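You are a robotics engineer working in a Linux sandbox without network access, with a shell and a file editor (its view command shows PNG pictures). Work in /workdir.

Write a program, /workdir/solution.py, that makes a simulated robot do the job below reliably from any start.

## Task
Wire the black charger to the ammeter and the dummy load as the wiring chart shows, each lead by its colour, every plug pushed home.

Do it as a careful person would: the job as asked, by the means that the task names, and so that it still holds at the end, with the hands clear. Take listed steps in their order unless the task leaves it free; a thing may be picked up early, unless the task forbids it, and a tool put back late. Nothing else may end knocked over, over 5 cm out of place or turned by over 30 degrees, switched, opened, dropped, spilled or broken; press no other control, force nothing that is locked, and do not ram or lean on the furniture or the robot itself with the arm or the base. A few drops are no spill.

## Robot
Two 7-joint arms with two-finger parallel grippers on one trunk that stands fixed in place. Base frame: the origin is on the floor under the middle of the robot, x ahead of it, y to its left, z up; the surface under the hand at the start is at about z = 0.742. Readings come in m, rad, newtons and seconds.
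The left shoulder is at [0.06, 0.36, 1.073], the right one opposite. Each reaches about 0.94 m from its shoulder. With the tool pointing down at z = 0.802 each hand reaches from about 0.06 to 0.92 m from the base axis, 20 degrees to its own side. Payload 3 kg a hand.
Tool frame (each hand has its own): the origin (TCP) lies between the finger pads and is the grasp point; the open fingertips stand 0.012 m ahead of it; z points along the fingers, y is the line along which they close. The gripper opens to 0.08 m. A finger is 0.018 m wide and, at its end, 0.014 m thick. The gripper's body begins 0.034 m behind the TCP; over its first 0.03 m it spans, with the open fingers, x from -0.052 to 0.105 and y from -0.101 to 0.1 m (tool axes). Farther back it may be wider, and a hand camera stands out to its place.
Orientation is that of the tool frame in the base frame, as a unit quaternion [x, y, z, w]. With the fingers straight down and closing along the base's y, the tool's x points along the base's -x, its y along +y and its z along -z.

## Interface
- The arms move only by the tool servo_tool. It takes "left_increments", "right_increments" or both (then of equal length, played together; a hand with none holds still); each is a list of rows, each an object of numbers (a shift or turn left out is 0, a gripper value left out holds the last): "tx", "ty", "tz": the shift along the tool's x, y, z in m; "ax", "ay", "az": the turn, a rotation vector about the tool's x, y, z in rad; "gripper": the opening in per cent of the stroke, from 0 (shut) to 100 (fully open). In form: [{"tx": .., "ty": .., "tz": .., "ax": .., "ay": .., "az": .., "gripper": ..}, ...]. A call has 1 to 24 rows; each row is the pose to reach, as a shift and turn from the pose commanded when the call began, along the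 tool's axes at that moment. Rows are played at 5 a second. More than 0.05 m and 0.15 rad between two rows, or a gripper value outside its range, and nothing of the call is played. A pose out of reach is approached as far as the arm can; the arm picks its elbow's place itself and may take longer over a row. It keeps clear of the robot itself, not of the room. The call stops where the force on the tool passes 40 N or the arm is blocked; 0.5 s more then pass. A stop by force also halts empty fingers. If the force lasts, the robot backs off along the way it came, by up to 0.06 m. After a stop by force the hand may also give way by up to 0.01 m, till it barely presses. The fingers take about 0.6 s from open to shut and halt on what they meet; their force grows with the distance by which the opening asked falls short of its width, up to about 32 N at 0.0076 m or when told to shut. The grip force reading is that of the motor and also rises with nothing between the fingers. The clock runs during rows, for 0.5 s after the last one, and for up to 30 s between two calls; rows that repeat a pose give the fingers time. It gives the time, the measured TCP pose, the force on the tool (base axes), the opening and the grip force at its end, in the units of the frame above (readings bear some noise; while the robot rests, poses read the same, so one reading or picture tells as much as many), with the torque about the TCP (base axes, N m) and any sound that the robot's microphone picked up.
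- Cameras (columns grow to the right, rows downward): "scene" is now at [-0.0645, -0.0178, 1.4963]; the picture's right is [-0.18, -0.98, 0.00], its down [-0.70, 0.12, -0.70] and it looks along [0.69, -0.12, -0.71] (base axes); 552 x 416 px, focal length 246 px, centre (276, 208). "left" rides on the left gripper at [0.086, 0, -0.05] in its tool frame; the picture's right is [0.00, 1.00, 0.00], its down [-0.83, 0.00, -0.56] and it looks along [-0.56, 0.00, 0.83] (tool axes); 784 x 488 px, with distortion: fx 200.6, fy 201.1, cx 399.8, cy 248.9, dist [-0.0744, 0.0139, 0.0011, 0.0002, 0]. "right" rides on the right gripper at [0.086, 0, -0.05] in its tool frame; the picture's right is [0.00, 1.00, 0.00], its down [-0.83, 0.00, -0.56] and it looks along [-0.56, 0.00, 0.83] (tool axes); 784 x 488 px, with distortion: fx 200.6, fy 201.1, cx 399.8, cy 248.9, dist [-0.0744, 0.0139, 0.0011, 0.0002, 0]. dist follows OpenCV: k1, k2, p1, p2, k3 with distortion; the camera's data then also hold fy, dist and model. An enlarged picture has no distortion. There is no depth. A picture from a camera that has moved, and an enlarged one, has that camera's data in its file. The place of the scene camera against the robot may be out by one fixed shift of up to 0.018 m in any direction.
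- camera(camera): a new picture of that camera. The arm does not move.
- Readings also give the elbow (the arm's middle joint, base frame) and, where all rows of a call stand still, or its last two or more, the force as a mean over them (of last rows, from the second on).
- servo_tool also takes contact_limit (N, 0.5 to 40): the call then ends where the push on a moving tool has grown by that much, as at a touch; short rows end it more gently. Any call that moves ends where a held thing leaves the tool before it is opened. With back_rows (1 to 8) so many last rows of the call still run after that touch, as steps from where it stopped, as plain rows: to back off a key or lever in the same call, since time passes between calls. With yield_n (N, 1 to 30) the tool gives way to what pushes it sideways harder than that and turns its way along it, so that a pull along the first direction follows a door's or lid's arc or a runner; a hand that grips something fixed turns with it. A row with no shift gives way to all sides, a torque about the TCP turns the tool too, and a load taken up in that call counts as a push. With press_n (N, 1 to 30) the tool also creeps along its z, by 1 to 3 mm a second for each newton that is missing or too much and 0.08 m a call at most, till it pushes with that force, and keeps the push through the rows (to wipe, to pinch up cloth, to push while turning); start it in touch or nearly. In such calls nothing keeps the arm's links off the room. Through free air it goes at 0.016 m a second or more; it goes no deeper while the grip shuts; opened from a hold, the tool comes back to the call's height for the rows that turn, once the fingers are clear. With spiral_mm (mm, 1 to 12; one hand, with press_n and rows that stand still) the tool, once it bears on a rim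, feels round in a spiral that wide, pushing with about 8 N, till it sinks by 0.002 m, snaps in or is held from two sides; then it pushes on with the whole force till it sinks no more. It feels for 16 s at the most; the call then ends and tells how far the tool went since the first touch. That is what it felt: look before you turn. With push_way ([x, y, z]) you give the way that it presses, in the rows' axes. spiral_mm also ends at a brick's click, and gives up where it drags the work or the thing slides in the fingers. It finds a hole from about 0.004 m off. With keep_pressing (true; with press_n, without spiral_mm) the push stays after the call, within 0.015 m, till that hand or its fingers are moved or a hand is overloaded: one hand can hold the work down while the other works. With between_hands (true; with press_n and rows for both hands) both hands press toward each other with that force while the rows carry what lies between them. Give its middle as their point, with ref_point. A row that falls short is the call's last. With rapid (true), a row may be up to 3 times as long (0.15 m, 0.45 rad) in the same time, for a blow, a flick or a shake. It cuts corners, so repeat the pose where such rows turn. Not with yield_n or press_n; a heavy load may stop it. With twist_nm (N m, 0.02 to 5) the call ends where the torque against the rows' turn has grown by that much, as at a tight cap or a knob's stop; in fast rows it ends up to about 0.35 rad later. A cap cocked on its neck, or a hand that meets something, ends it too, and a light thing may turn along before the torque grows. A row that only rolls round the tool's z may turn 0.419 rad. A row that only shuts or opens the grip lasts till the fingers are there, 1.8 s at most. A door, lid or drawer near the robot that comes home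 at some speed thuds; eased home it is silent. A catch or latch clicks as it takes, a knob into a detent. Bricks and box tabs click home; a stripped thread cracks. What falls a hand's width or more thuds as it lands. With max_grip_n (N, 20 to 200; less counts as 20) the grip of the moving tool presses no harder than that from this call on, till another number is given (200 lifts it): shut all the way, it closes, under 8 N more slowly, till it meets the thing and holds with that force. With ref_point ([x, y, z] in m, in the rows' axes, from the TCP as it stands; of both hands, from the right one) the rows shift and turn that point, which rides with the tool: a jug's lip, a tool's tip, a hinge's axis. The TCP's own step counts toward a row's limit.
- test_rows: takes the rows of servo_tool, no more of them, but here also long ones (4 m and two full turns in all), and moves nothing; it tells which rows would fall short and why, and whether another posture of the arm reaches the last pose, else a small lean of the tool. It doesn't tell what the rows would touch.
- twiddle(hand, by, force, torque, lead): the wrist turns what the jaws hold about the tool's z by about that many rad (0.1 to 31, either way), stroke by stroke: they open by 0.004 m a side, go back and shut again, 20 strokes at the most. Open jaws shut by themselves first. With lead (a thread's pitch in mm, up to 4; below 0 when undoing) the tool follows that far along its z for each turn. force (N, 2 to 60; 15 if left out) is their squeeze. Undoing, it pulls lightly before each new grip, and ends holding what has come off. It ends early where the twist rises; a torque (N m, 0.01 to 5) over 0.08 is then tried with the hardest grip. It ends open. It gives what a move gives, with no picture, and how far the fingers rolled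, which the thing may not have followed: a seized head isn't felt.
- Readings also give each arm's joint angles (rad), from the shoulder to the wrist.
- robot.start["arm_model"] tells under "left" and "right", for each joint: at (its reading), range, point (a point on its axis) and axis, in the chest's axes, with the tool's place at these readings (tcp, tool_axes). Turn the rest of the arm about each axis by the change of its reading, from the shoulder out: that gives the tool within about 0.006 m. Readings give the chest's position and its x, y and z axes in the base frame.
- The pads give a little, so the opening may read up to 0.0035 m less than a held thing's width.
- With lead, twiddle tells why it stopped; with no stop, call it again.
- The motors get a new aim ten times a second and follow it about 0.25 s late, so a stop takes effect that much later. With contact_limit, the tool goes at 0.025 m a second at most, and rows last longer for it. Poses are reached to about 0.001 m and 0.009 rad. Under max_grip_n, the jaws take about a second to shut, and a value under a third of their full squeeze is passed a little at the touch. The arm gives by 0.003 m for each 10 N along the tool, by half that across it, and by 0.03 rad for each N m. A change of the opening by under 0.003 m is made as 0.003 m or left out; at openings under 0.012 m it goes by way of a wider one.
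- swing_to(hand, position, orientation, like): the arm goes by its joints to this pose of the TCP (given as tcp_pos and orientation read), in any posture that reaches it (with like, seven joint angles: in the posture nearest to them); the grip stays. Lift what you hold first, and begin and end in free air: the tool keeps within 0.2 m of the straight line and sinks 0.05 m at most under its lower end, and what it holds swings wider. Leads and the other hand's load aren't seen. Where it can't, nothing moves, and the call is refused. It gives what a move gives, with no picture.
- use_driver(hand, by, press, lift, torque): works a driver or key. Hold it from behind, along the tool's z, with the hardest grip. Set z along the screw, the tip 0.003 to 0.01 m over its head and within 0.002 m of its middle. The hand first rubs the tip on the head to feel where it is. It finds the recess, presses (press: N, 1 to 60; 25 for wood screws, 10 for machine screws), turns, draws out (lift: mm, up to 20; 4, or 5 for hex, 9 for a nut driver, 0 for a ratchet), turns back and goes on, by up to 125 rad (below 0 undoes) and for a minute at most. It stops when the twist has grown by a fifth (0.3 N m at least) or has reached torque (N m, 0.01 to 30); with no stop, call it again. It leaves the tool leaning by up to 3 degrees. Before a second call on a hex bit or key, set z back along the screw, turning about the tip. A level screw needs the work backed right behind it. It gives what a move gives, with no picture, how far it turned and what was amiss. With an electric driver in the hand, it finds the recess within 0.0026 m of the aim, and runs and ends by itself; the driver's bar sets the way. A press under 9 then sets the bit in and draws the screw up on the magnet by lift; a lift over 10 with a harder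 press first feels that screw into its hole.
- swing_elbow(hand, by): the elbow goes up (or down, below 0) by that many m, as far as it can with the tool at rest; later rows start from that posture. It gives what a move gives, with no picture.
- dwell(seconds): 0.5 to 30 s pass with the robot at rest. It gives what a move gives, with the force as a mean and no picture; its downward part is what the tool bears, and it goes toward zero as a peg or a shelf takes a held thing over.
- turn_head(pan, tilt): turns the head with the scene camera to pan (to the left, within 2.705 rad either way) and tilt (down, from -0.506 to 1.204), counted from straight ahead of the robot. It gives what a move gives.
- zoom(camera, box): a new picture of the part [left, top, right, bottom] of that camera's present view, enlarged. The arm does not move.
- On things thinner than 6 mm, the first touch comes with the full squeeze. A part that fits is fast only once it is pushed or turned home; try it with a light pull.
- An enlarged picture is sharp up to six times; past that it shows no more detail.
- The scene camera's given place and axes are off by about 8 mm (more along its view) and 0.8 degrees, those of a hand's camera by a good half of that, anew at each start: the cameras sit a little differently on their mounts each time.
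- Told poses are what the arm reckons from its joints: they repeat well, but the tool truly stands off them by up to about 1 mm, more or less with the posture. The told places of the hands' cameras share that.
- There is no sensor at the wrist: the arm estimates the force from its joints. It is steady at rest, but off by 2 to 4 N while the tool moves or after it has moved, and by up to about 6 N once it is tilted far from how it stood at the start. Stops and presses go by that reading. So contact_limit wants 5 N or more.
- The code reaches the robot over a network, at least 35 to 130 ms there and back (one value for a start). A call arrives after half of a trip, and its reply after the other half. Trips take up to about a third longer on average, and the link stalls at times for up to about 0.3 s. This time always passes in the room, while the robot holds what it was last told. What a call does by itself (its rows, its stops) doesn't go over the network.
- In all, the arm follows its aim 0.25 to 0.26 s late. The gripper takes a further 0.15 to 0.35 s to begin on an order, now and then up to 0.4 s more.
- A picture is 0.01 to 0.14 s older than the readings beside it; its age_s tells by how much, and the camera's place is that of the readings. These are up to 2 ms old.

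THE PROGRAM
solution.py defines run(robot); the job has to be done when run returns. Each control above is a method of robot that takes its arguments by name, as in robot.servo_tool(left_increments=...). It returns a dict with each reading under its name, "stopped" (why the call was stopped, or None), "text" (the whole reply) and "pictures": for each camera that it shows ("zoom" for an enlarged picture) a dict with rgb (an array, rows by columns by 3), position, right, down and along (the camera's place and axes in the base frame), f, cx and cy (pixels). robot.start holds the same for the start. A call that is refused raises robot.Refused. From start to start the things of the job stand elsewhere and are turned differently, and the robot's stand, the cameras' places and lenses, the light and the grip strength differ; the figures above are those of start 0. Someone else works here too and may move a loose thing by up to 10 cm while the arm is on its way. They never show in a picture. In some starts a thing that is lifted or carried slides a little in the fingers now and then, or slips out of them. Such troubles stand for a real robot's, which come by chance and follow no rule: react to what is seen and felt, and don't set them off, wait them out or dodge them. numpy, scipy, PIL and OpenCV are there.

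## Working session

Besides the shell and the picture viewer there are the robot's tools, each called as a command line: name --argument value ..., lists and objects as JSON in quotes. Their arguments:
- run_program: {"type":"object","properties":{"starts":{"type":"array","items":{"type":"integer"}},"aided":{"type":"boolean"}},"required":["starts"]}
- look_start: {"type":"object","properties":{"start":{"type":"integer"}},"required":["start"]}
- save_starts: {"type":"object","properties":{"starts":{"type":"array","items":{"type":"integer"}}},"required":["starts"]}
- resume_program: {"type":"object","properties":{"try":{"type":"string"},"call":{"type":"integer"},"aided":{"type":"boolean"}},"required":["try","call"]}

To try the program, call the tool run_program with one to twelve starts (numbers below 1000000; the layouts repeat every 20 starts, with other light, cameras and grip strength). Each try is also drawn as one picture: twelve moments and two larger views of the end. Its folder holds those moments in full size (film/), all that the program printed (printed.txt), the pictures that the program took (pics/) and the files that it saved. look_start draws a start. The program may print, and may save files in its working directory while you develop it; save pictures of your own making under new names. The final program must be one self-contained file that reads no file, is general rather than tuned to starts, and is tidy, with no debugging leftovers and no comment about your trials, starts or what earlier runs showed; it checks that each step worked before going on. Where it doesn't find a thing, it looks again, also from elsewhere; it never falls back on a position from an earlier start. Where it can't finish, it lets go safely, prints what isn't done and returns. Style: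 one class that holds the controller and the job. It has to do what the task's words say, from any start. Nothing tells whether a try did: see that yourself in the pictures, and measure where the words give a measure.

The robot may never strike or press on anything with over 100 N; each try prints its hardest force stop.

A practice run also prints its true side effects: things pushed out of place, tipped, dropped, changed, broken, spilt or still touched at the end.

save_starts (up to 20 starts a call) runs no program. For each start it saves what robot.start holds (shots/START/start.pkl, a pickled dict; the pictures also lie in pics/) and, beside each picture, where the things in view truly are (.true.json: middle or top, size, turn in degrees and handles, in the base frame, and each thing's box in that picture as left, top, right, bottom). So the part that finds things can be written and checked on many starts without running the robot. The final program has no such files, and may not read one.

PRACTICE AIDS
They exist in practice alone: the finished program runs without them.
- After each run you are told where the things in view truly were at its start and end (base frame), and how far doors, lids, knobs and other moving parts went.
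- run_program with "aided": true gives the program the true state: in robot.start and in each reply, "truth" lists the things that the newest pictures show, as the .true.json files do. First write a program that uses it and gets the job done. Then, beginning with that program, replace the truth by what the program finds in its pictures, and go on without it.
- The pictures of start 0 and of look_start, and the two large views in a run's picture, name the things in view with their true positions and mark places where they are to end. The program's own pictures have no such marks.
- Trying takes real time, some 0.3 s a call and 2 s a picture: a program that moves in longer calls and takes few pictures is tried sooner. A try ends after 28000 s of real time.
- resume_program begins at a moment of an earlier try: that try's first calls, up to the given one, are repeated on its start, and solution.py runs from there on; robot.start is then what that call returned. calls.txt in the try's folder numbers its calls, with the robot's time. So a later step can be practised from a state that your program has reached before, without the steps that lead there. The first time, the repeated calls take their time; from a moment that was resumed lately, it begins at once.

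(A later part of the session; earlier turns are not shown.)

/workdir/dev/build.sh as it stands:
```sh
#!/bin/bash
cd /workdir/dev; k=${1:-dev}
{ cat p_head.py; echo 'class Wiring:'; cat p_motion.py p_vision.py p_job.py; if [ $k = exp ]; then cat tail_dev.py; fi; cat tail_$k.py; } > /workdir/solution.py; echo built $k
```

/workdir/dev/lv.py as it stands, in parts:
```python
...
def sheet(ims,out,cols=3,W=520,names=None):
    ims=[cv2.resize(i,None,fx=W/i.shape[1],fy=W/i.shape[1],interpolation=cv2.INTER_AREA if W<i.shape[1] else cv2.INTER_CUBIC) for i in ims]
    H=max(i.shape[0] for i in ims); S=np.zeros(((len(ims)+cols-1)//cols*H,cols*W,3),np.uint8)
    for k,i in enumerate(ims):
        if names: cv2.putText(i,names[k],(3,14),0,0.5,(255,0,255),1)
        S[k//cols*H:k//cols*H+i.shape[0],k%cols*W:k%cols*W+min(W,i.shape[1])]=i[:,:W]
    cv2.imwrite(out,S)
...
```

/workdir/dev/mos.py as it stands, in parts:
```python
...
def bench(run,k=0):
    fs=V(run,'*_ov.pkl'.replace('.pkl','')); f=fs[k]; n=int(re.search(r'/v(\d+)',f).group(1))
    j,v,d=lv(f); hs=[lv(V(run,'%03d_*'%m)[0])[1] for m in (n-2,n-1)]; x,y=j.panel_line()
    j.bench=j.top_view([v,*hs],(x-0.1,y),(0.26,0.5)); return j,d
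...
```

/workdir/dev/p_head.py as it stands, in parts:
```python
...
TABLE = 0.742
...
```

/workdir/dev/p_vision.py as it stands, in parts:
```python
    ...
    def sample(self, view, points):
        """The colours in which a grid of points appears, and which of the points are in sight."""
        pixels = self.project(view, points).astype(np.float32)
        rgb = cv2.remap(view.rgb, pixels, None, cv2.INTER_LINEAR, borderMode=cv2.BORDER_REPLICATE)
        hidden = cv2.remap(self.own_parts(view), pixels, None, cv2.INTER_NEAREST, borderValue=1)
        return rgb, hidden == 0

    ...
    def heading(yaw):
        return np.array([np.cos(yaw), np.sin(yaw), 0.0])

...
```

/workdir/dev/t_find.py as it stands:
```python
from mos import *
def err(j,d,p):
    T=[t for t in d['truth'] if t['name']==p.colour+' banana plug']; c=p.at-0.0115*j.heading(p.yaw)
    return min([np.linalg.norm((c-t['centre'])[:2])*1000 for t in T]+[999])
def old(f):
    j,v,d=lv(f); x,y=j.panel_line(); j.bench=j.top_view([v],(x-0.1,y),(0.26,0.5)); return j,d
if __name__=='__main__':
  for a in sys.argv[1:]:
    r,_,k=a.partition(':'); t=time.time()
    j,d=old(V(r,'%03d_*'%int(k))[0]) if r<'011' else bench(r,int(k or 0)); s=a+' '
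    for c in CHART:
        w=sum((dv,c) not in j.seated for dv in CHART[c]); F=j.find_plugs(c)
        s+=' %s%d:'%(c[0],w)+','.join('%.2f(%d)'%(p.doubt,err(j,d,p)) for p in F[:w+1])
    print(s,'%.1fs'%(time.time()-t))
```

```bash
cd /workdir; cat dev/mos.py dev/lv.py dev/t_plan.py; ls runs
```

```text
from lv import *
def bench(run,k=0):
    fs=V(run,'*_ov.pkl'.replace('.pkl','')); f=fs[k]; n=int(re.search(r'/v(\d+)',f).group(1))
    j,v,d=lv(f); hs=[lv(V(run,'%03d_*'%m)[0])[1] for m in (n-2,n-1)]; x,y=j.panel_line()
    j.bench=j.top_view([v,*hs],(x-0.1,y),(0.26,0.5)); return j,d
def im_of(j): return np.clip(j.bench.rgb[::-1,::-1,::-1]*1.2,0,255).astype(np.uint8).copy()
def px(j,p): c=(np.asarray(p)-j.bench.corner)*1000; h,w=j.bench.seen.shape; return int(w-1-c[1]),int(h-1-c[0])
if __name__=='__main__':
    sheet([im_of(bench(r)[0])[70:500] for r in sys.argv[3:]],'/workdir/pics/s.png',int(sys.argv[1]),int(sys.argv[2]),sys.argv[3:])
import sys,pickle,time,glob,re
exec(open('/workdir/solution.py').read().split('import pickle, time, traceback')[0])
np.set_printoptions(precision=4, suppress=True, linewidth=220)
class Fake:
    Refused=Exception
    def __init__(s,n): s.start=pickle.load(open(f'/workdir/shots/{n%20}/start.pkl','rb'))
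_F={}
def lv(f):
    d=pickle.load(open(f,'rb')); n=int(re.search(r'start(\d+)',f).group(1))%20
    if n not in _F: _F[n]=Fake(n)
    j=Wiring(_F[n]); v=Rec(**d['view']); v.rgb=cv2.imdecode(np.frombuffer(v.rgb,np.uint8),1)[...,::-1].astype(np.float32)
    j.mount=d['mount']; j.white=d['white']; j.places=d['places']; j.seated=d['seated']; j.nominal_at,j.nominal_axes=d['nominal']
    j.mat_light=d.get('mat_light',j.mat_light); j.reading=dict(j.reading,**d['reading'])
    return j,v,d
def bgr(v): return np.ascontiguousarray(v.rgb[...,::-1].astype(np.uint8))
def draw(j,v,im,at,axes,col=(255,0,255),s=1):
    for so in j.plug_solids():
        h=cv2.convexHull(((j.project(v,at+so@axes.T)+0.5)*s*16-8).astype(np.int32)); cv2.polylines(im,[h],True,col,1,cv2.LINE_AA,4)
def sheet(ims,out,cols=3,W=520,names=None):
    ims=[cv2.resize(i,None,fx=W/i.shape[1],fy=W/i.shape[1],interpolation=cv2.INTER_AREA if W<i.shape[1] else cv2.INTER_CUBIC) for i in ims]
    H=max(i.shape[0] for i in ims); S=np.zeros(((len(ims)+cols-1)//cols*H,cols*W,3),np.uint8)
    for k,i in enumerate(ims):
        if names: cv2.putText(i,names[k],(3,14),0,0.5,(255,0,255),1)
        S[k//cols*H:k//cols*H+i.shape[0],k%cols*W:k%cols*W+min(W,i.shape[1])]=i[:,:W]
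    cv2.imwrite(out,S)
def V(run,pat='*'):
    return sorted(glob.glob(f'/workdir/runs/{run}/v{pat}.pkl'))
if __name__=='__main__':
    # lv.py run cols W n n n
    run=sys.argv[1]; fs=[V(run,'%03d_*'%int(n))[0] for n in sys.argv[4:]]
    sheet([bgr(lv(f)[1]) for f in fs],'/workdir/pics/s.png',int(sys.argv[2]),int(sys.argv[3]),[f.split('/')[-1][:-4] for f in fs])
def crop(run,n,p,m=0.1,j0=None):
    f=V(run,'%03d_*'%n)[0]; j,v,d=lv(f)
    c=j.project(v,p); r=np.abs(j.project(v,np.array(p)+[0,m,0])-c).max()
    im=cv2.getRectSubPix(bgr(v),(int(2*r),int(1.4*r)),(float(c[0]),float(c[1])))[::-1,::-1]
    return np.ascontiguousarray(np.clip((im/255.)**0.6*255,0,255).astype(np.uint8))
from t_find import *
def show(m): return None if not m else '%s %s %s %s c%.2f %s'%(m.act.__name__,m.plug.colour,m.hand[0],getattr(m,'device',''),m.cost,[np.r_[p[:2].round(3),np.degrees(p[3:]).round()].tolist() for p in m.path])
if __name__=='__main__':
  ims=[]
  for a in sys.argv[1:]:
    r,_,k=a.partition(':'); j,d=old(V(r,'%03d_*'%int(k))[0]) if r<'011' else bench(r,int(k or 0))
    j.loose=[p for c in CHART if j.free_sockets(c) for p in j.likely_plugs(c)]; j.park=lambda h:None; j.arm_follows=lambda h,p:True
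    t=time.time(); m=j.next_move(); print(a,'stuck',[(p.colour[0],round(float(j.nearest_case(j.middle(p))[0]),3)) for p in j.stuck],'obs',[s for s in j.free_sockets() if j.obstructs(s)],show(m),'%.1fs'%(time.time()-t))
002_start1
003_start1
004_start1
005_start1
006_start1
007_start1
007_start13
007_start17
007_start8
008_start1
009_start1
010_start1
010_start8
011_start0
011_start10
011_start11
011_start2
011_start3
011_start4
011_start5
011_start6
011_start7
011_start9
012_start8
013_start8
014_start6
014_start9
015_start0
015_start3
015_start4
015_start6
016_start13
016_start17
016_start2
016_start5
017_start10
017_start11
017_start12
017_start7
018_start14
018_start15
018_start16
018_start18
018_start19
019_start14
020_start16
021_start16
022_start16
```

```bash
cd /workdir; cat dev/p_vision.py | sed -n 1,330p
```

```text
    # ------------------------------------------------------------------ pictures

    def view_of(self, hand, picture):
        """A hand camera's picture with the pose that the arm tells for it."""
        axes = np.stack([picture[k] for k in ("right", "down", "along")], 1)
        return Rec(hand=hand, rgb=np.asarray(picture["rgb"], np.float32),
                   told_at=np.array(picture["position"], float), told_axes=Rotation.from_matrix(axes).as_matrix(),
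                   focal=np.array([picture["f"], picture.get("fy", picture["f"])]),
                   centre=np.array([picture["cx"], picture["cy"]]),
                   dist=np.array(picture.get("dist", np.zeros(5)), float), opening=self.opening(hand))

    def eye(self, view, mount=None):
        """Place and axes of the camera, corrected by the measured error of its mount."""
        mount = self.mount[view.hand] if mount is None else mount
        return (view.told_at + view.told_axes @ mount[:3],
                view.told_axes @ Rotation.from_rotvec(mount[3:]).as_matrix())

    def project(self, view, points, mount=None):
        at, axes = self.eye(view, mount)
        q = (np.asarray(points, float) - at) @ axes
        depth = np.maximum(q[..., 2], 0.25 * np.hypot(q[..., 0], q[..., 1]) + 1e-6)
        x, y = q[..., 0] / depth, q[..., 1] / depth
        k1, k2, p1, p2, k3 = view.dist
        r2 = x * x + y * y
        gain = 1 + r2 * (k1 + r2 * (k2 + r2 * k3))
        u = x * gain + 2 * p1 * x * y + p2 * (r2 + 2 * x * x)
        v = y * gain + p1 * (r2 + 2 * y * y) + 2 * p2 * x * y
        return np.stack([u, v], -1) * view.focal + view.centre - 0.5

    def point_at_height(self, view, pixel, z):
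        at, axes = self.eye(view)
        flat = (np.asarray(pixel, float) + 0.5 - view.centre) / view.focal
        x, y = cv2.undistortPointsIter(flat.reshape(1, 1, 2), np.eye(3), view.dist, None, None, (3, 50, 1e-9))[0, 0]
        ray = axes @ [x, y, 1.0]
        return at + ray * (z - at[2]) / min(ray[2], -1e-3)

    def tool_in(self, view):
        """The tool's pose at the moment of a picture."""
        axes = view.told_axes @ self.nominal_axes[view.hand].T
        return view.told_at - axes @ self.nominal_at[view.hand], axes

    def standing_things(self, view):
        """Mask of the pixels that the cases and the seated plugs cover."""
        solids = []
        for device, place in self.places.items():
            width, depth, height = DEVICES[device].size
            corners = np.stack(np.meshgrid([0, depth], np.linspace(-width / 2, width / 2, 4), [0, height]), -1).reshape(-1, 3)
            solids.append(np.append(place[:2], TABLE) + corners @ self.plug_axes(place[3]).T)
        for plug in (self.seated_plug(*key) for key in self.seated):
            solids.append(plug.at + (np.vstack(self.plug_solids()[:2]) * [1, 1.2, 1.2]) @ self.plug_axes(plug.yaw).T)
        return self.silhouettes(view, solids)

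    def silhouettes(self, view, solids):
        mask = np.zeros(view.rgb.shape[:2], np.uint8)
        for solid in solids:
            cv2.fillConvexPoly(mask, cv2.convexHull(np.round(self.project(view, solid)).astype(np.int32)), 1)
        return mask

    def own_parts(self, view):
        """Mask of the pixels that the hand's own fingers and body cover."""
        at, axes = self.tool_in(view)
        half = view.opening / 2
        parts = [[(x, y, -0.034) for x in (-0.02, 0.02) for y in np.linspace(-0.1, 0.1, 9)]
                 + [(0.03, y, -0.09) for y in (-0.1, 0, 0.1)]]
        for side in (-1, 1):
            parts.append([(x, side * (half + y), z) for x in (-0.011, 0.011) for y in (-0.001, 0.016) for z in (0.013, -0.012)])
            parts.append([(x, side * (half + y), z) for x in (-0.012, 0.012)
                          for y, z in ((0.004, -0.01), (0.017, -0.005), (0.004, -0.036), (0.03, -0.036))])
        return self.silhouettes(view, [at + np.array(part) @ axes.T for part in parts])

    def sample(self, view, points):
        """The colours in which a grid of points appears, and which of the points are in sight."""
        pixels = self.project(view, points).astype(np.float32)
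        rgb = cv2.remap(view.rgb, pixels, None, cv2.INTER_LINEAR, borderMode=cv2.BORDER_REPLICATE)
        hidden = cv2.remap(self.own_parts(view), pixels, None, cv2.INTER_NEAREST, borderValue=1)
        return rgb, hidden == 0

    def tint(self, view, rgb, colour):
        """How strongly each pixel has a lead's colour, from 0 to 1."""
        r, g, b = np.moveaxis(rgb * self.white[view.hand], -1, 0)
        total = r + g + b + 25
        if colour == "red":
            strength = (r - np.maximum(g, b) - 0.8 * np.abs(g - b)) / total / 0.32
        elif colour == "yellow":
            strength = (np.minimum(r, 1.15 * g) - b - 2 * np.maximum(r - 1.4 * g, 0) - 2 * np.maximum(g - r, 0)) / total / 0.32
        else:
            strength = (g - np.maximum(r, b)) / total / 0.2
        return np.clip(strength, 0, 1)

    def balance_white(self, view):
        """Takes the grey mat under the hand as neutral."""
        at, _ = self.eye(view)
        grid = np.stack(np.meshgrid(np.linspace(0.38, 0.58, 60), at[1] + np.linspace(-0.15, 0.15, 60), TABLE), -1)[:, :, 0]
        rgb, seen = self.sample(view, grid)
        mat = np.median(rgb[seen], axis=0)
        self.white[view.hand] = np.clip(mat.mean() / mat, 0.8, 1.25).astype(np.float32)
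        self.mat_light[view.hand] = float(mat.mean())

    # ------------------------------------------------------------------ devices

    @staticmethod
    def heading(yaw):
        return np.array([np.cos(yaw), np.sin(yaw), 0.0])

    def socket(self, device, colour, place=None):
        """Middle of a socket's mouth; a device's place is x, y, z of its panel's middle and its yaw."""
        place = self.places[device] if place is None else place
        return place[:3] + DEVICES[device].sockets[colour] * self.heading(place[3] + np.pi / 2)

    def ring_blobs(self, view, colour):
        """Points at socket height where a patch of about a ring's size and colour shows."""
        mask = (self.tint(view, cv2.GaussianBlur(view.rgb, (0, 0), 0.6), colour) > 0.4) & (self.own_parts(view) == 0)
        _, _, stats, centres = cv2.connectedComponentsWithStats(mask.astype(np.uint8))
        points = []
        for (_, _, width, _, area), centre in zip(stats[1:], centres[1:]):
            point = self.point_at_height(view, centre, TABLE + SOCKET_HEIGHT)
            across = np.linalg.norm(self.point_at_height(view, centre + [width, 0], point[2]) - point)
            if area >= 4 and 0.008 < across < 0.026 and 0.4 < point[0] < 1.0 and abs(point[1]) < 0.65:
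                points.append(point)
        return points

    def find_ring(self, view, near, yaw, reach):
        """The best concentric pattern on a panel near a point: its middle and how clean it is (0 to 1)."""
        step = 0.0002 if reach < 0.006 else 0.0003
        side = self.heading(yaw + np.pi / 2)
        edge = int(0.0098 / step)
        ticks = np.arange(-int(reach / step) - edge, int(reach / step) + edge + 1) * step
        rgb, seen = self.sample(view, near + ticks[None, :, None] * side + ticks[:, None, None] * UP)
        rgb = np.sqrt(rgb)
        radius = np.hypot(*np.mgrid[-edge:edge + 1, -edge:edge + 1]) * step

        def sums(image, kernel):
            return cv2.filter2D(image, -1, kernel.astype(np.float32))[edge:-edge, edge:-edge]

        disc = radius < 0.0098
        mean_part = (sums(rgb, disc) ** 2).sum(-1) / disc.sum()
        spread = sums((rgb ** 2).sum(-1), disc) - mean_part
        bounds = (0, 0.0021, 0.0031, RING_RADIUS, 0.0098)
        zones = [(radius >= a) & (radius < b) for a, b in zip(bounds, bounds[1:])]
        explained = sum((sums(rgb, zone) ** 2).sum(-1) / zone.sum() for zone in zones) - mean_part
        score = explained / (spread + 0.01 * disc.sum())
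        score[sums((~seen).astype(np.float32), radius < RING_RADIUS) > 0.5] = 0
        row, col = np.unravel_index(score.argmax(), score.shape)
        if min(row, col) == 0 or max(row, col) == len(score) - 1:
            return near, 0.0

        def peak(a, b, c):
            return 0.5 * (a - c) / min(a - 2 * b + c, -1e-9)

        middle = (len(score) - 1) / 2
        across = col - middle + peak(*score[row, col - 1:col + 2])
        up = row - middle + peak(*score[row - 1:row + 2, col])
        return near + step * (across * side + up * UP), float(score[row, col])

    def spot_device(self, view, device):
        """A device's place from the pattern of its coloured rings, or None."""
        sockets = DEVICES[device].sockets
        first, second = [c for c in sockets if c != "black"]
        best, best_score = None, 0.4
        for a in self.ring_blobs(view, first):
            for b in self.ring_blobs(view, second):
                yaw = np.arctan2(b[0] - a[0], a[1] - b[1])
                if abs(np.linalg.norm(a - b) - (sockets[first] - sockets[second])) > 0.007 or abs(yaw) > rad(45):
                    continue
                middle = (a + b) / 2 - (sockets[first] + sockets[second]) / 2 * self.heading(yaw + np.pi / 2)
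                place = np.append(middle, yaw)
                score = min(self.find_ring(view, self.socket(device, c, place), yaw, 0.005)[1] for c in (first, second))
                if score > best_score:
                    best, best_score = place, score
        return best

    # ------------------------------------------------------------------ plugs

    @staticmethod
    def plug_solids():
        """Corner points of a plug's body, tail and pin, with x along the pin."""
        def section(x, half, flat):
            return [(x, s * a, t * b) for s in (-1, 1) for t in (-1, 1) for a, b in ((half, flat), (flat, half))]

        body = (section(0, FLAT, FLAT) + section(-CHAMFER, PLUG_HALF, FLAT)
                + section(CHAMFER - BODY, PLUG_HALF, FLAT) + section(-BODY, FLAT, FLAT))
        tail = section(-BODY, 0.004, 0.0017) + section(-BODY - TAIL, 0.0026, 0.0011)
        pin = section(0, 0.002, 0.0008) + section(PIN, 0.002, 0.0008)
        return np.array(body), np.array(tail), np.array(pin)

    def outline_distance(self, view, solid, pixels):
        """How many pixels outside the outline of a convex solid each pixel lies (negative inside)."""
        corners = self.project(view, solid)
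        hull = corners[cv2.convexHull(corners.astype(np.float32), returnPoints=False)[:, 0]]
        edges = np.roll(hull, -1, 0) - hull
        normals = np.stack([edges[:, 1], -edges[:, 0]], 1) / (np.linalg.norm(edges, axis=1, keepdims=True) + 1e-9)
        return (pixels @ normals.T - (hull * normals).sum(1)).max(1)

    def fit_plug(self, view, colour, at, yaw):
        """Fits the outline of a lying plug to a picture, leaving out what other leads hide. The plug that it
        gives has a doubt: the share of it that doesn't match."""
        solids = self.plug_solids()
        start, spread = np.array([*at[:2], yaw]), np.array([0.005, 0.005, 0.3])
        free = self.own_parts(view) == 0
        plug = Rec(colour=colour, at=np.array([*at[:2], TABLE + PLUG_HALF]), yaw=yaw, doubt=1.0, sure=False)
        ground = self.ground_light(view, plug)
        scale = view.focal[0] / max((at - self.eye(view)[0]) @ self.eye(view)[1][:, 2], 0.02)
        z = np.zeros(3)

        def outside(z, solid, pixels):
            x = start + z * spread
            return self.outline_distance(view, [x[0], x[1], TABLE + PLUG_HALF] + solid @ self.plug_axes(x[2]).T, pixels)

        for blur in (0.0015, 0.0005):
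            corners = self.project(view, plug.at + np.vstack(solids) @ self.plug_axes(plug.yaw).T)
            low = np.maximum(corners.min(0) - 0.01 * scale, 0).astype(int)
            high = np.minimum(corners.max(0) + 0.01 * scale, np.array(free.shape[::-1]) - 1).astype(int)
            if (high - low).min() < 6:
                return plug
            soft = max(blur * scale, 0.6)
            layers = self.own_and_other(view, view.rgb[low[1]:high[1], low[0]:high[0]], colour, ground)
            stride = max(1, int(0.0008 * scale))
            pixels = np.stack(np.meshgrid(np.arange(low[0], high[0], stride), np.arange(low[1], high[1], stride)), -1).reshape(-1, 2)
            body, tail, pin, cable = (outside(z, solid, pixels) / scale for solid in (*solids, solids[1] * [1, 1.5, 1.5] - [TAIL + 0.002, 0, 0]))
            near = np.minimum(body, tail)
            keep = (near < 0.0015 + 3 * blur) & ((np.minimum(pin, cable) > 0) | (near < 0)) & free[pixels[:, 1], pixels[:, 0]]
            if (near[keep] < 0).sum() < max(0.4 * (near < 0).sum(), 12):
                return plug
            pixels = pixels[keep]
            shown, other = (cv2.GaussianBlur(layer, (0, 0), max(soft - 0.5, 0.3))[::stride, ::stride].reshape(-1)[keep] for layer in layers)
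            weight = np.clip(1 - 2 * other, 0, 1)

            def cover(z):
                return 0.5 - 0.5 * np.tanh(np.minimum(outside(z, solids[0], pixels), outside(z, solids[1], pixels)) / soft * 0.8)

            def residual(z):
                return np.append((cover(z) - shown) * weight * 30 / np.sqrt(len(shown)), 0.3 * z)

            z = least_squares(residual, z + 1e-3, jac=self.slope(residual), max_nfev=12).x
            plug.at[:2], plug.yaw = start[:2] + z[:2] * spread[:2], self.wrap(start[2] + z[2] * spread[2])
        covered = cover(z)
        plug.doubt = float((np.abs(covered - shown) @ weight + 0.4 * covered @ (1 - weight)) / (covered.sum() + 1e-6))
        return plug

    @staticmethod
    def slope(function, step=0.01):
        """Jacobian of a function by forward differences of a fixed size."""
        def jacobian(z):
            here = function(z)
            return np.stack([(function(z + step * e) - here) / step for e in np.eye(len(z))], 1)
        return jacobian

    def likeness(self, view, rgb, colour, ground):
        """Like tint, but black too, which is judged against the brightness of the ground around it."""
        if colour != "black":
            return np.clip((self.tint(view, rgb, colour) - 0.15) / 0.7, 0, 1)
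        light = (rgb * self.white[view.hand]).max(-1)
        coloured = np.max([self.tint(view, rgb, c) for c in CHART if c != "black"], 0)
        return (np.clip((0.62 - light / (ground + 1)) / 0.24, 0, 1) * np.clip(2 - 4 * coloured, 0, 1)).astype(np.float32)

    def own_and_other(self, view, rgb, colour, ground):
        """How far pixels have one lead's colour, and how far they have that of another lead instead."""
        shown = {c: self.likeness(view, rgb, c, ground) for c in CHART}
        own = shown.pop(colour)
        return own, np.maximum(np.max(list(shown.values()), 0) - own, 0)

    @staticmethod
    def plug_axes(yaw, pitch=0.0):
        return Rotation.from_euler("ZY", [yaw, -pitch]).as_matrix()

    def along(self, plug, back):
        """The point of a plug's axis that lies so far behind its shoulder."""
        return plug.at - np.multiply.outer(back, self.heading(plug.yaw))

    def middle(self, plug):
        return self.along(plug, BODY / 2)

    def top_view(self, views, middle, half):
        """The bench seen from straight above, a millimetre to a cell; later views take the place of earlier ones.
        For each cell it holds the likeness to each lead's colour, and how far anything covers the bench."""
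        xs, ys = (middle[k] + np.arange(-half[k], half[k], 0.001) for k in (0, 1))
        grid = np.stack(np.meshgrid(xs, ys, TABLE + 0.005, indexing="ij"), -1)[:, :, 0]
        rgb, seen = self.sample(views[0], grid)
        for view in views[1:]:
            sharper, within = self.sample(view, grid)
            rgb[within] = sharper[within]
        seen &= cv2.remap(self.standing_things(views[0]), self.project(views[0], grid).astype(np.float32), None, cv2.INTER_NEAREST) == 0
        light = cv2.GaussianBlur((rgb * self.white[views[0].hand]).max(-1), (0, 0), 1.5)
        ground = cv2.morphologyEx(light, cv2.MORPH_CLOSE, cv2.getStructuringElement(cv2.MORPH_ELLIPSE, (29, 29)))
        shown = {colour: self.likeness(views[0], rgb, colour, ground) * seen for colour in CHART}
        bare = seen & (ground > 0.35 * np.median(ground[seen]))
        clutter = np.where(bare, np.minimum(2 * np.max(list(shown.values()), 0), 1), 0.5)
        return Rec(views=views, corner=grid[0, 0], rgb=rgb, seen=seen, shown=shown, clutter=clutter)

    def clutter(self, points):
        """How far cables or other things cover some points of the bench, from 0 to 1."""
        cells = np.clip(np.round((points - self.bench.corner)[..., :2] * 1000).astype(int), 0, np.array(self.bench.clutter.shape) - 1)
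        return float(self.bench.clutter[cells[..., 0], cells[..., 1]].mean())

    def clutter_round(self, at, yaw):
        """How far the ground that a plug and the fingers need at a spot is covered."""
        return self.clutter(at + np.mgrid[-0.05:0.025:0.003, -0.03:0.031:0.003, 0:1].reshape(3, -1).T @ self.plug_axes(yaw).T)

    def follow_cable(self, view, colour, start, yaw):
        """The direction, near a yaw, in which a thin line of a colour leaves a point, and how clear it is (0 to 1)."""
        angles, lengths = np.meshgrid(yaw + rad(np.arange(-72, 73, 3)), np.linspace(0.006, 0.03, 13))
        along = np.stack([np.cos(angles), np.sin(angles), 0 * angles], -1)
        (left, _), (line, seen), (right, _) = (self.sample(view, start + lengths[..., None] * along + aside * np.cross(UP, along))
                                               for aside in (-0.005, 0, 0.005))
        way = self.white[view.hand] * CABLE_TINT[colour]
        ridge = np.minimum((line - left) @ way, (line - right) @ way)
        strength = np.clip(ridge / (0.2 * np.median(left + right) / 2 + 3), 0, 1) * seen
        loose = cv2.dilate(strength, np.ones((1, 5))).mean(0)
        return angles[0, np.argmax(loose + strength.mean(0))], float(loose.max())

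    def has_cable(self, view, plug):
        return self.follow_cable(view, plug.colour, self.along(plug, BODY + TAIL) - 0.003 * UP, plug.yaw + np.pi)[1]

    def trace_cable(self, plug):
        """Points of a plug's cable, every 2 cm from its tail on, as far as it shows clearly."""
        points, yaw = [self.along(plug, BODY + TAIL) - 0.003 * UP], plug.yaw + np.pi
        for _ in range(6):
            yaw, clear = self.follow_cable(self.best_view(points[-1]), plug.colour, points[-1], yaw)
            if clear < 0.5:
                break
            points.append(points[-1] + 0.02 * self.heading(yaw))
        return points[1:]

    def best_view(self, point):
        """The sharpest of the top view's pictures that shows a point with its surroundings."""
        around = point + 0.05 * np.array([[(1, 0, 0), (0, 1, 0), (-1, 0, 0), (0, -1, 0)]])
        return next((view for view in self.bench.views[:0:-1] if self.sample(view, around)[1].all()), self.bench.views[0])

    def has_ends(self, view, plug):
        """How much more of the plug's colour shows at its tail than at its pin, from -1 to 1."""
```

```bash
cd /workdir; sed -n 330,500p dev/p_vision.py; cat dev/t_find.py | head -30
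```

```text
        """How much more of the plug's colour shows at its tail than at its pin, from -1 to 1."""
        beyond, across = np.meshgrid(np.linspace(0.003, 0.008, 6), [-0.002, 0, 0.002])
        spots = np.vstack([beyond + 0.002, -BODY - beyond])[..., None] * [1, 0, 0] + np.vstack([across] * 2)[..., None] * [0, 1, 0]
        rgb = self.sample(view, plug.at + spots @ self.plug_axes(plug.yaw).T)[0]
        shown = self.likeness(view, rgb, plug.colour, self.ground_light(view, plug))
        return float(shown[3:].mean() - shown[:3].mean())

    def surroundings(self, view, plug):
        along, across = np.meshgrid(np.linspace(-0.045, 0.02, 14), [-0.02, -0.016, -0.012, 0.012, 0.016, 0.02])
        points = plug.at + along[..., None] * self.heading(plug.yaw) + across[..., None] * self.heading(plug.yaw + np.pi / 2)
        return self.sample(view, points)[0] * self.white[view.hand]

    def ground_light(self, view, plug):
        return np.percentile(self.surroundings(view, plug).max(-1), 65)

    def on_bench(self, view, plug):
        """The share of a plug's surroundings that has the bench's pale, even colour."""
        rgb = self.surroundings(view, plug)
        pale = (np.ptp(rgb, axis=-1) < 0.25 * rgb.max(-1)) & (rgb.max(-1) > 0.45 * self.mat_light[view.hand])
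        return float(pale.mean())

    def find_plugs(self, colour):
        """Whatever looks like a plug of a colour in the top view, the least doubtful first."""
        own = self.bench.shown[colour]
        other = np.max([layer for c, layer in self.bench.shown.items() if c != colour], 0)
        shown = np.maximum(own, other * np.clip(2.5 * cv2.blur(own, (13, 13)), 0, 0.8))
        core = cv2.blur(shown, (9, 9))
        peaks = (core > 0.65) & (core >= cv2.dilate(core, np.ones((9, 9))))
        count, _, _, centres = cv2.connectedComponentsWithStats(cv2.dilate(peaks.astype(np.uint8), np.ones((3, 3))))
        found, tried = [], []
        for score, row, col, yaw in sorted((self.match_plug(shown, col, row) for col, row in centres[1:count]), reverse=True):
            centre = self.bench.corner + np.array([row, col, 0]) * 0.001
            if score < 0.35 or len(tried) == 8 or any(np.linalg.norm(centre - point) < 0.011 for point in tried):
                continue
            tried.append(centre)
            view = self.best_view(centre)
            plugs = [self.fit_plug(view, colour, centre + BODY / 2 * self.heading(a), a) for a in (yaw, yaw + np.pi)]
            for plug in plugs:
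                plug.doubt += (0.15 * (1 - self.has_cable(view, plug)) + 0.15 * (1 - self.has_ends(view, plug))
                               + max(0.65 - self.on_bench(view, plug), 0))
            found.append(min(plugs, key=lambda p: p.doubt))
        return sorted(found, key=lambda p: p.doubt)

    @staticmethod
    def match_plug(shown, col, row):
        """Best place and yaw of a plug's body near a cell of a top view in millimetres, with its score."""
        along, across = np.meshgrid(np.arange(-34, 35), np.arange(-23, 24), indexing="ij")
        a, b = along[10:-10, 8:-8], np.abs(across[10:-10, 8:-8])
        inside = (np.abs(a) <= 13) & (b <= 5)
        outside = ((b >= 11) & (np.abs(a) <= 18)) | ((np.abs(a) >= 20) & (b >= 5) & (b <= 8))
        kernel = (inside / inside.sum() - outside / outside.sum()).astype(np.float32)
        best = (-1.0, row, col, 0.0)
        for yaw in rad(np.arange(0, 180, 7.5)):
            c, s = np.cos(yaw), np.sin(yaw)
            turned = cv2.remap(shown, (col + s * along + c * across).astype(np.float32),
                               (row + c * along - s * across).astype(np.float32), cv2.INTER_LINEAR)
            _, score, _, (j, i) = cv2.minMaxLoc(cv2.matchTemplate(turned, kernel, cv2.TM_CCORR))
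            best = max(best, (score, row + c * (i - 10) - s * (j - 8), col + s * (i - 10) + c * (j - 8), yaw))
        return best

    def outline_edges(self, view, at, axes):
        """The edges that make up a plug's outline in a picture, as pairs of points in the plug's frame."""
        edges = []
        for solid, shortest in zip(self.plug_solids(), (0.002, 0.005, 0.005)):
            hull = solid[cv2.convexHull(self.project(view, at + solid @ axes.T).astype(np.float32), returnPoints=False)[:, 0]]
            for a, b in zip(hull, np.roll(hull, -1, 0)):
                length = np.linalg.norm(b - a)
                cuts = np.linspace(a, b, int(length / 0.007) + 2)
                edges += list(zip(cuts, cuts[1:])) if length > shortest else []
        return np.array(edges)

    def edge_steps(self, view, edges, reach):
        """The step of colour across each of some straight edges, given for many trial poses as pairs of points."""
        ends = self.project(view, edges)
        line = ends[..., 1, :] - ends[..., 0, :]
        normals = line[..., None, ::-1] * [1, -1] / (np.linalg.norm(line, axis=-1)[..., None, None] + 1e-6)
        pixels = np.linspace(ends[..., 0, :], ends[..., 1, :], 6, axis=-2)[..., 1:-1, :]
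        image = cv2.GaussianBlur(np.sqrt(view.rgb), (0, 0), 0.6 * reach)
        one, other = (cv2.remap(image, (pixels + side * reach * normals).reshape(len(edges), -1, 2).astype(np.float32), None,
                                cv2.INTER_LINEAR, borderMode=cv2.BORDER_REPLICATE) for side in (-1, 1))
        return np.linalg.norm((one - other).reshape(len(edges), -1, 4, 3).mean(2), axis=-1)

    def fit_edges(self, view, at, axes, edges, spread, tries=16000):
        """Shifts and turns a plug, within a spread along and about its own axes, till the given edges lie on
        steps of colour in a sharp picture. Gives its place, its axes and the mean strength of the steps."""
        middle = np.array([-BODY / 2, 0, 0])
        eye, eye_axes = self.eye(view)
        lengths = np.linalg.norm(np.diff(self.project(view, at + edges @ axes.T), axis=1)[:, 0], axis=1)
        scale = view.focal[0] / ((at + axes @ middle - eye) @ eye_axes[:, 2])
        best = np.zeros((1, 6))
        for share, stray, gap in ((1, 1, 0.0005), (0.25, 0.15, 0.0004), (0.2, 0.08, 0.0003), (0.12, 0.04, 0.0002), (0.1, 0.02, 0.00015)):
            count = int(share * tries)
            moves = best[self.random.integers(len(best), size=count)] + stray * self.random.uniform(-1, 1, (count, 6)) * spread
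            turns = axes @ Rotation.from_rotvec(moves[:, 3:]).as_matrix()
            places = at + (middle + moves[:, :3]) @ axes.T
            moved = places[:, None] + (edges - middle).reshape(-1, 3) @ turns.transpose(0, 2, 1)
            scores = np.sqrt(self.edge_steps(view, moved.reshape(count, -1, 2, 3), max(gap * scale, 1.2))) @ lengths / lengths.sum()
            order = np.argsort(-scores)
            best = moves[order[:max(count // 100, 5)]]
        return places[order[0]] - turns[order[0]] @ middle, turns[order[0]], float(scores[order[0]])

    def held_plug(self, tool, hold):
        """The shoulder's place and the axes of a plug in the hand."""
        level = tool[1] @ self.axes_of(np.array([0, 0, 0, 0, hold[2], 0])).T
        return tool[0] + level @ [hold[0], 0, hold[1]], level

    def read_hold(self, view, hold):
        """How a plug really lies in the hand, from a close picture of its back: the outline of its body gives
        its place, and the rims of its tail give its pitch. Also tells how clear the outline is."""
        def ring(x, corners):
            points = np.insert(np.array(corners, float), 0, x, axis=1)
            return np.stack([points[:-1], points[1:]], 1)

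        a, b = PLUG_HALF + 0.0001, FLAT + 0.0001
        back = np.array([CHAMFER - BODY, 0, 0])
        outline = ring(back[0], [(a, b), (b, a), (0, a), (-b, a), (-a, b), (-a, 0), (-a, -b), (-b, -a), (0, -a), (b, -a), (a, -b), (a, 0), (a, b)])
        arc = np.array([(np.cos(t), np.sin(t)) for t in rad(np.arange(0, 181, 30))])
        rims = np.vstack([ring(-BODY, 0.00445 * arc), ring(-BODY - TAIL, 0.00283 * arc)])
        tool = self.tool_in(view)
        at, axes, score = self.fit_edges(view, *self.held_plug(tool, hold + [0.001, 0.001, 0]), outline, [0.005, 0.003, 0.005, 0.04, 0, 0], tries=24000)
        pitches = rad(np.arange(-20, 20.1, 0.25))
        turns = axes @ Rotation.from_euler("Y", -pitches[:, None]).as_matrix()
        steps = self.edge_steps(view, at + axes @ back + np.einsum("nij,ekj->neki", turns, rims - back), 1.8)
        best = np.argmax(steps[:, :6].mean(1) * steps[:, 6:].mean(1))
        offset = turns[best].T @ (at + axes @ back - tool[0]) - back
        return np.array([offset[0], offset[2], hold[2] - pitches[best]]), score

    def tail_shows(self, view, colour, hold):
        """Whether no other lead hangs across the back of a held plug."""
        at, axes = self.held_plug(self.tool_in(view), hold)
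        grid = np.stack(np.meshgrid([-BODY, -BODY - TAIL / 2], np.linspace(-0.004, 0.004, 9), np.linspace(-0.003, 0.0045, 9)), -1)
        rgb = self.sample(view, at + grid.reshape(1, -1, 3) @ axes.T)[0]
        shown = {c: self.tint(view, rgb, c) > 0.3 for c in CHART if c != "black"}
        return shown.get(colour, ~np.any(list(shown.values()), 0)).mean() > 0.9

    def body_shows(self, view, plug):
        """The share of a plug's top that has its colour in a picture; what other leads hide counts half."""
        grid = np.stack(np.meshgrid(np.linspace(-0.026, -0.004, 12), np.linspace(-0.004, 0.004, 5), 0.005), -1)[:, :, 0]
        rgb = self.sample(view, plug.at + grid @ self.plug_axes(plug.yaw).T)[0]
        own, other = self.own_and_other(view, rgb, plug.colour, self.ground_light(view, plug))
        return float((own + other / 2).mean())

    def refine_plug(self, view, plug):
        """A lying plug's exact place in a close picture, or None if it isn't about where it was seen."""
        found = []
        for at, yaw in ((plug.at, plug.yaw), (plug.at - BODY * self.heading(plug.yaw), plug.yaw + np.pi)):
            axes = self.plug_axes(yaw)
            at, axes, score = self.fit_edges(view, at, axes, self.outline_edges(view, at, axes), [0.008, 0.007, 0, 0, 0, 0.25])
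            fit = Rec(colour=plug.colour, at=at, yaw=np.arctan2(axes[1, 0], axes[0, 0]))
            fit.score = score * (1 + 0.3 * self.has_ends(view, fit))
            if self.body_shows(view, fit) > 0.6:
                found.append(fit)
        return max(found, key=lambda fit: fit.score, default=None)

    @staticmethod
    def wrap(angle):
        return (angle + np.pi) % (2 * np.pi) - np.pi

    @staticmethod
    def box_distance(points, middle, yaw, half):
        """Distance of points from an upright box (negative inside)."""
        c, s = np.cos(yaw), np.sin(yaw)
        over = np.abs((points - middle) @ np.array([[c, -s, 0], [s, c, 0], [0, 0, 1]])) - half
        return np.linalg.norm(np.maximum(over, 0), axis=-1) + np.minimum(over.max(-1), 0)

    def case_distance(self, device, points):
        width, depth, height = DEVICES[device].size
        place = self.places[device]
        middle = np.append(place[:2], TABLE) + depth / 2 * self.heading(place[3])
        return self.box_distance(points, middle, place[3], np.array([depth / 2, width / 2, height]))

from mos import *
def err(j,d,p):
    T=[t for t in d['truth'] if t['name']==p.colour+' banana plug']; c=p.at-0.0115*j.heading(p.yaw)
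    return min([np.linalg.norm((c-t['centre'])[:2])*1000 for t in T]+[999])
def old(f):
    j,v,d=lv(f); x,y=j.panel_line(); j.bench=j.top_view([v],(x-0.1,y),(0.26,0.5)); return j,d
if __name__=='__main__':
  for a in sys.argv[1:]:
    r,_,k=a.partition(':'); t=time.time()
    j,d=old(V(r,'%03d_*'%int(k))[0]) if r<'011' else bench(r,int(k or 0)); s=a+' '
    for c in CHART:
        w=sum((dv,c) not in j.seated for dv in CHART[c]); F=j.find_plugs(c)
        s+=' %s%d:'%(c[0],w)+','.join('%.2f(%d)'%(p.doubt,err(j,d,p)) for p in F[:w+1])
    print(s,'%.1fs'%(time.time()-t))
```

```bash
cd /workdir; dev/build.sh dev >/dev/null; cd dev; cat > t_under.py <<'E'
from t_find import *
R={0:'015_start0',1:'010_start1',2:'016_start2',3:'015_start3',4:'015_start4',5:'016_start5',6:'015_start6',7:'017_start7',8:'013_start8',9:'014_start9',10:'017_start10',11:'017_start11',12:'017_start12',13:'016_start13',14:'018_start14',15:'018_start15',16:'018_start16',17:'016_start17',18:'018_start18',19:'018_start19'}
def first(n):
    r=R[n]
    return old(V(r,'*_ov')[0]) if r<'011' else bench(r,0)
if __name__=='__main__':
  ims=[]
  for n in R:
    j,d=first(n); p=j.places['charger']; a,l=j.heading(p[3]),j.heading(p[3]+np.pi/2)
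    A,L=np.meshgrid(np.arange(0.04,-0.09,-0.0005),np.arange(0.14,-0.12,-0.0005),indexing='ij')
    g=np.append(p[:2],TABLE+0.002)+A[...,None]*a+L[...,None]*l
    rgb=j.sample(j.bench.views[0],g)[0]
    for v in j.bench.views[1:]:
        s,w=j.sample(v,g); rgb[w]=s[w]
    im=np.clip((rgb[...,::-1]/255)**0.7*255,0,255).astype(np.uint8).copy()
    cv2.rectangle(im,(130,0),(430,80),(255,0,255),1); ims.append(im)
  sheet(ims,'/workdir/pics/s.png',4,400,[str(n) for n in R])
E
python3 t_under.py
```

```text
Traceback (most recent call last):
  File "/workdir/dev/t_under.py", line 9, in <module>
    j,d=first(n); p=j.places['charger']; a,l=j.heading(p[3]),j.heading(p[3]+np.pi/2)
        ~~~~~^^^
  File "/workdir/dev/t_under.py", line 5, in first
    return old(V(r,'*_ov')[0]) if r<'011' else bench(r,0)
                                               ~~~~~^^^^^
  File "/workdir/dev/mos.py", line 3, in bench
    fs=V(run,'*_ov.pkl'.replace('.pkl','')); f=fs[k]; n=int(re.search(r'/v(\d+)',f).group(1))
                                               ~~^^^
IndexError: list index out of range
```

View /workdir/pics/s.png

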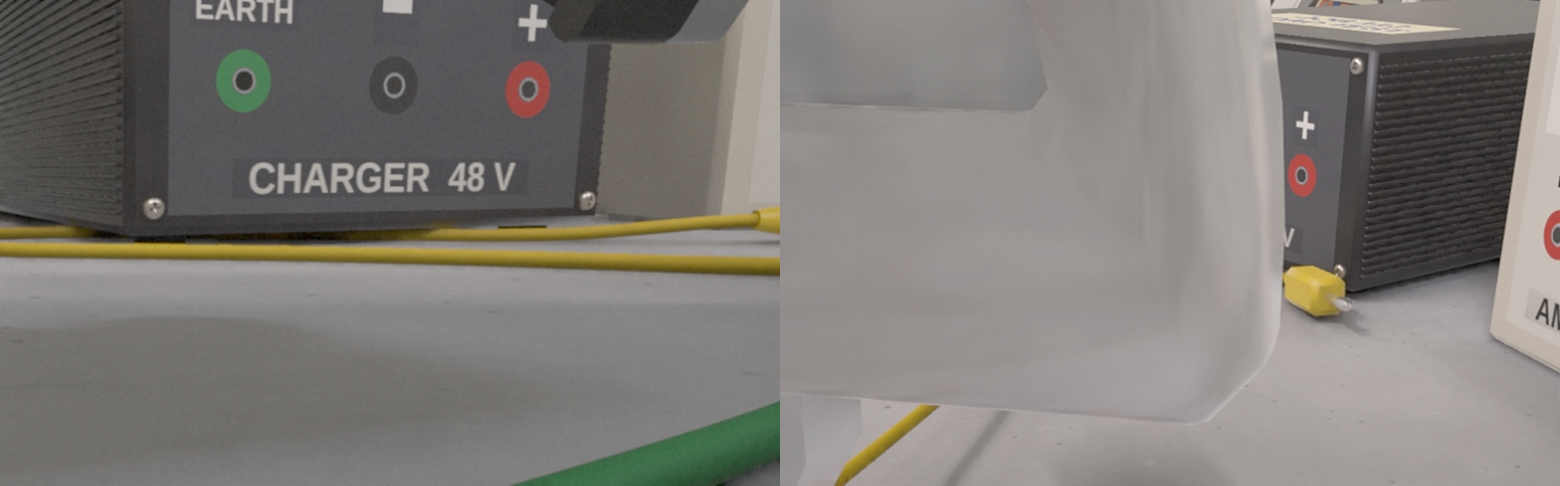

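```bash
cd /workdir; for r in $(ls runs); do echo -n "$r:$(ls runs/$r/v*_ov.pkl 2>/dev/null | wc -l) "; done; echo; df -h /workdir | tail -1; du -sh runs
```

```text
002_start1:0 003_start1:0 004_start1:0 005_start1:0 006_start1:0 007_start1:0 007_start13:0 007_start17:0 007_start8:0 008_start1:0 009_start1:40 010_start1:21 010_start8:25 011_start0:1 011_start10:1 011_start11:1 011_start2:1 011_start3:1 011_start4:1 011_start5:1 011_start6:1 011_start7:1 011_start9:1 012_start8:0 013_start8:0 014_start6:5 014_start9:21 015_start0:14 015_start3:21 015_start4:19 015_start6:15 016_start13:60 016_start17:27 016_start2:17 016_start5:20 017_start10:11 017_start11:15 017_start12:19 017_start7:18 018_start14:21 018_start15:14 018_start16:20 018_start18:33 018_start19:16 019_start14:0 020_start16:1 021_start16:1 022_start16:1 
/dev/vda        252G  4.3G   77G   6% /
2.8G	runs
```

```bash
cd /workdir/dev; sed -i "s/8:'013_start8'/8:'010_start8'/" t_under.py; python3 t_under.py
```

```text
(no output)
```

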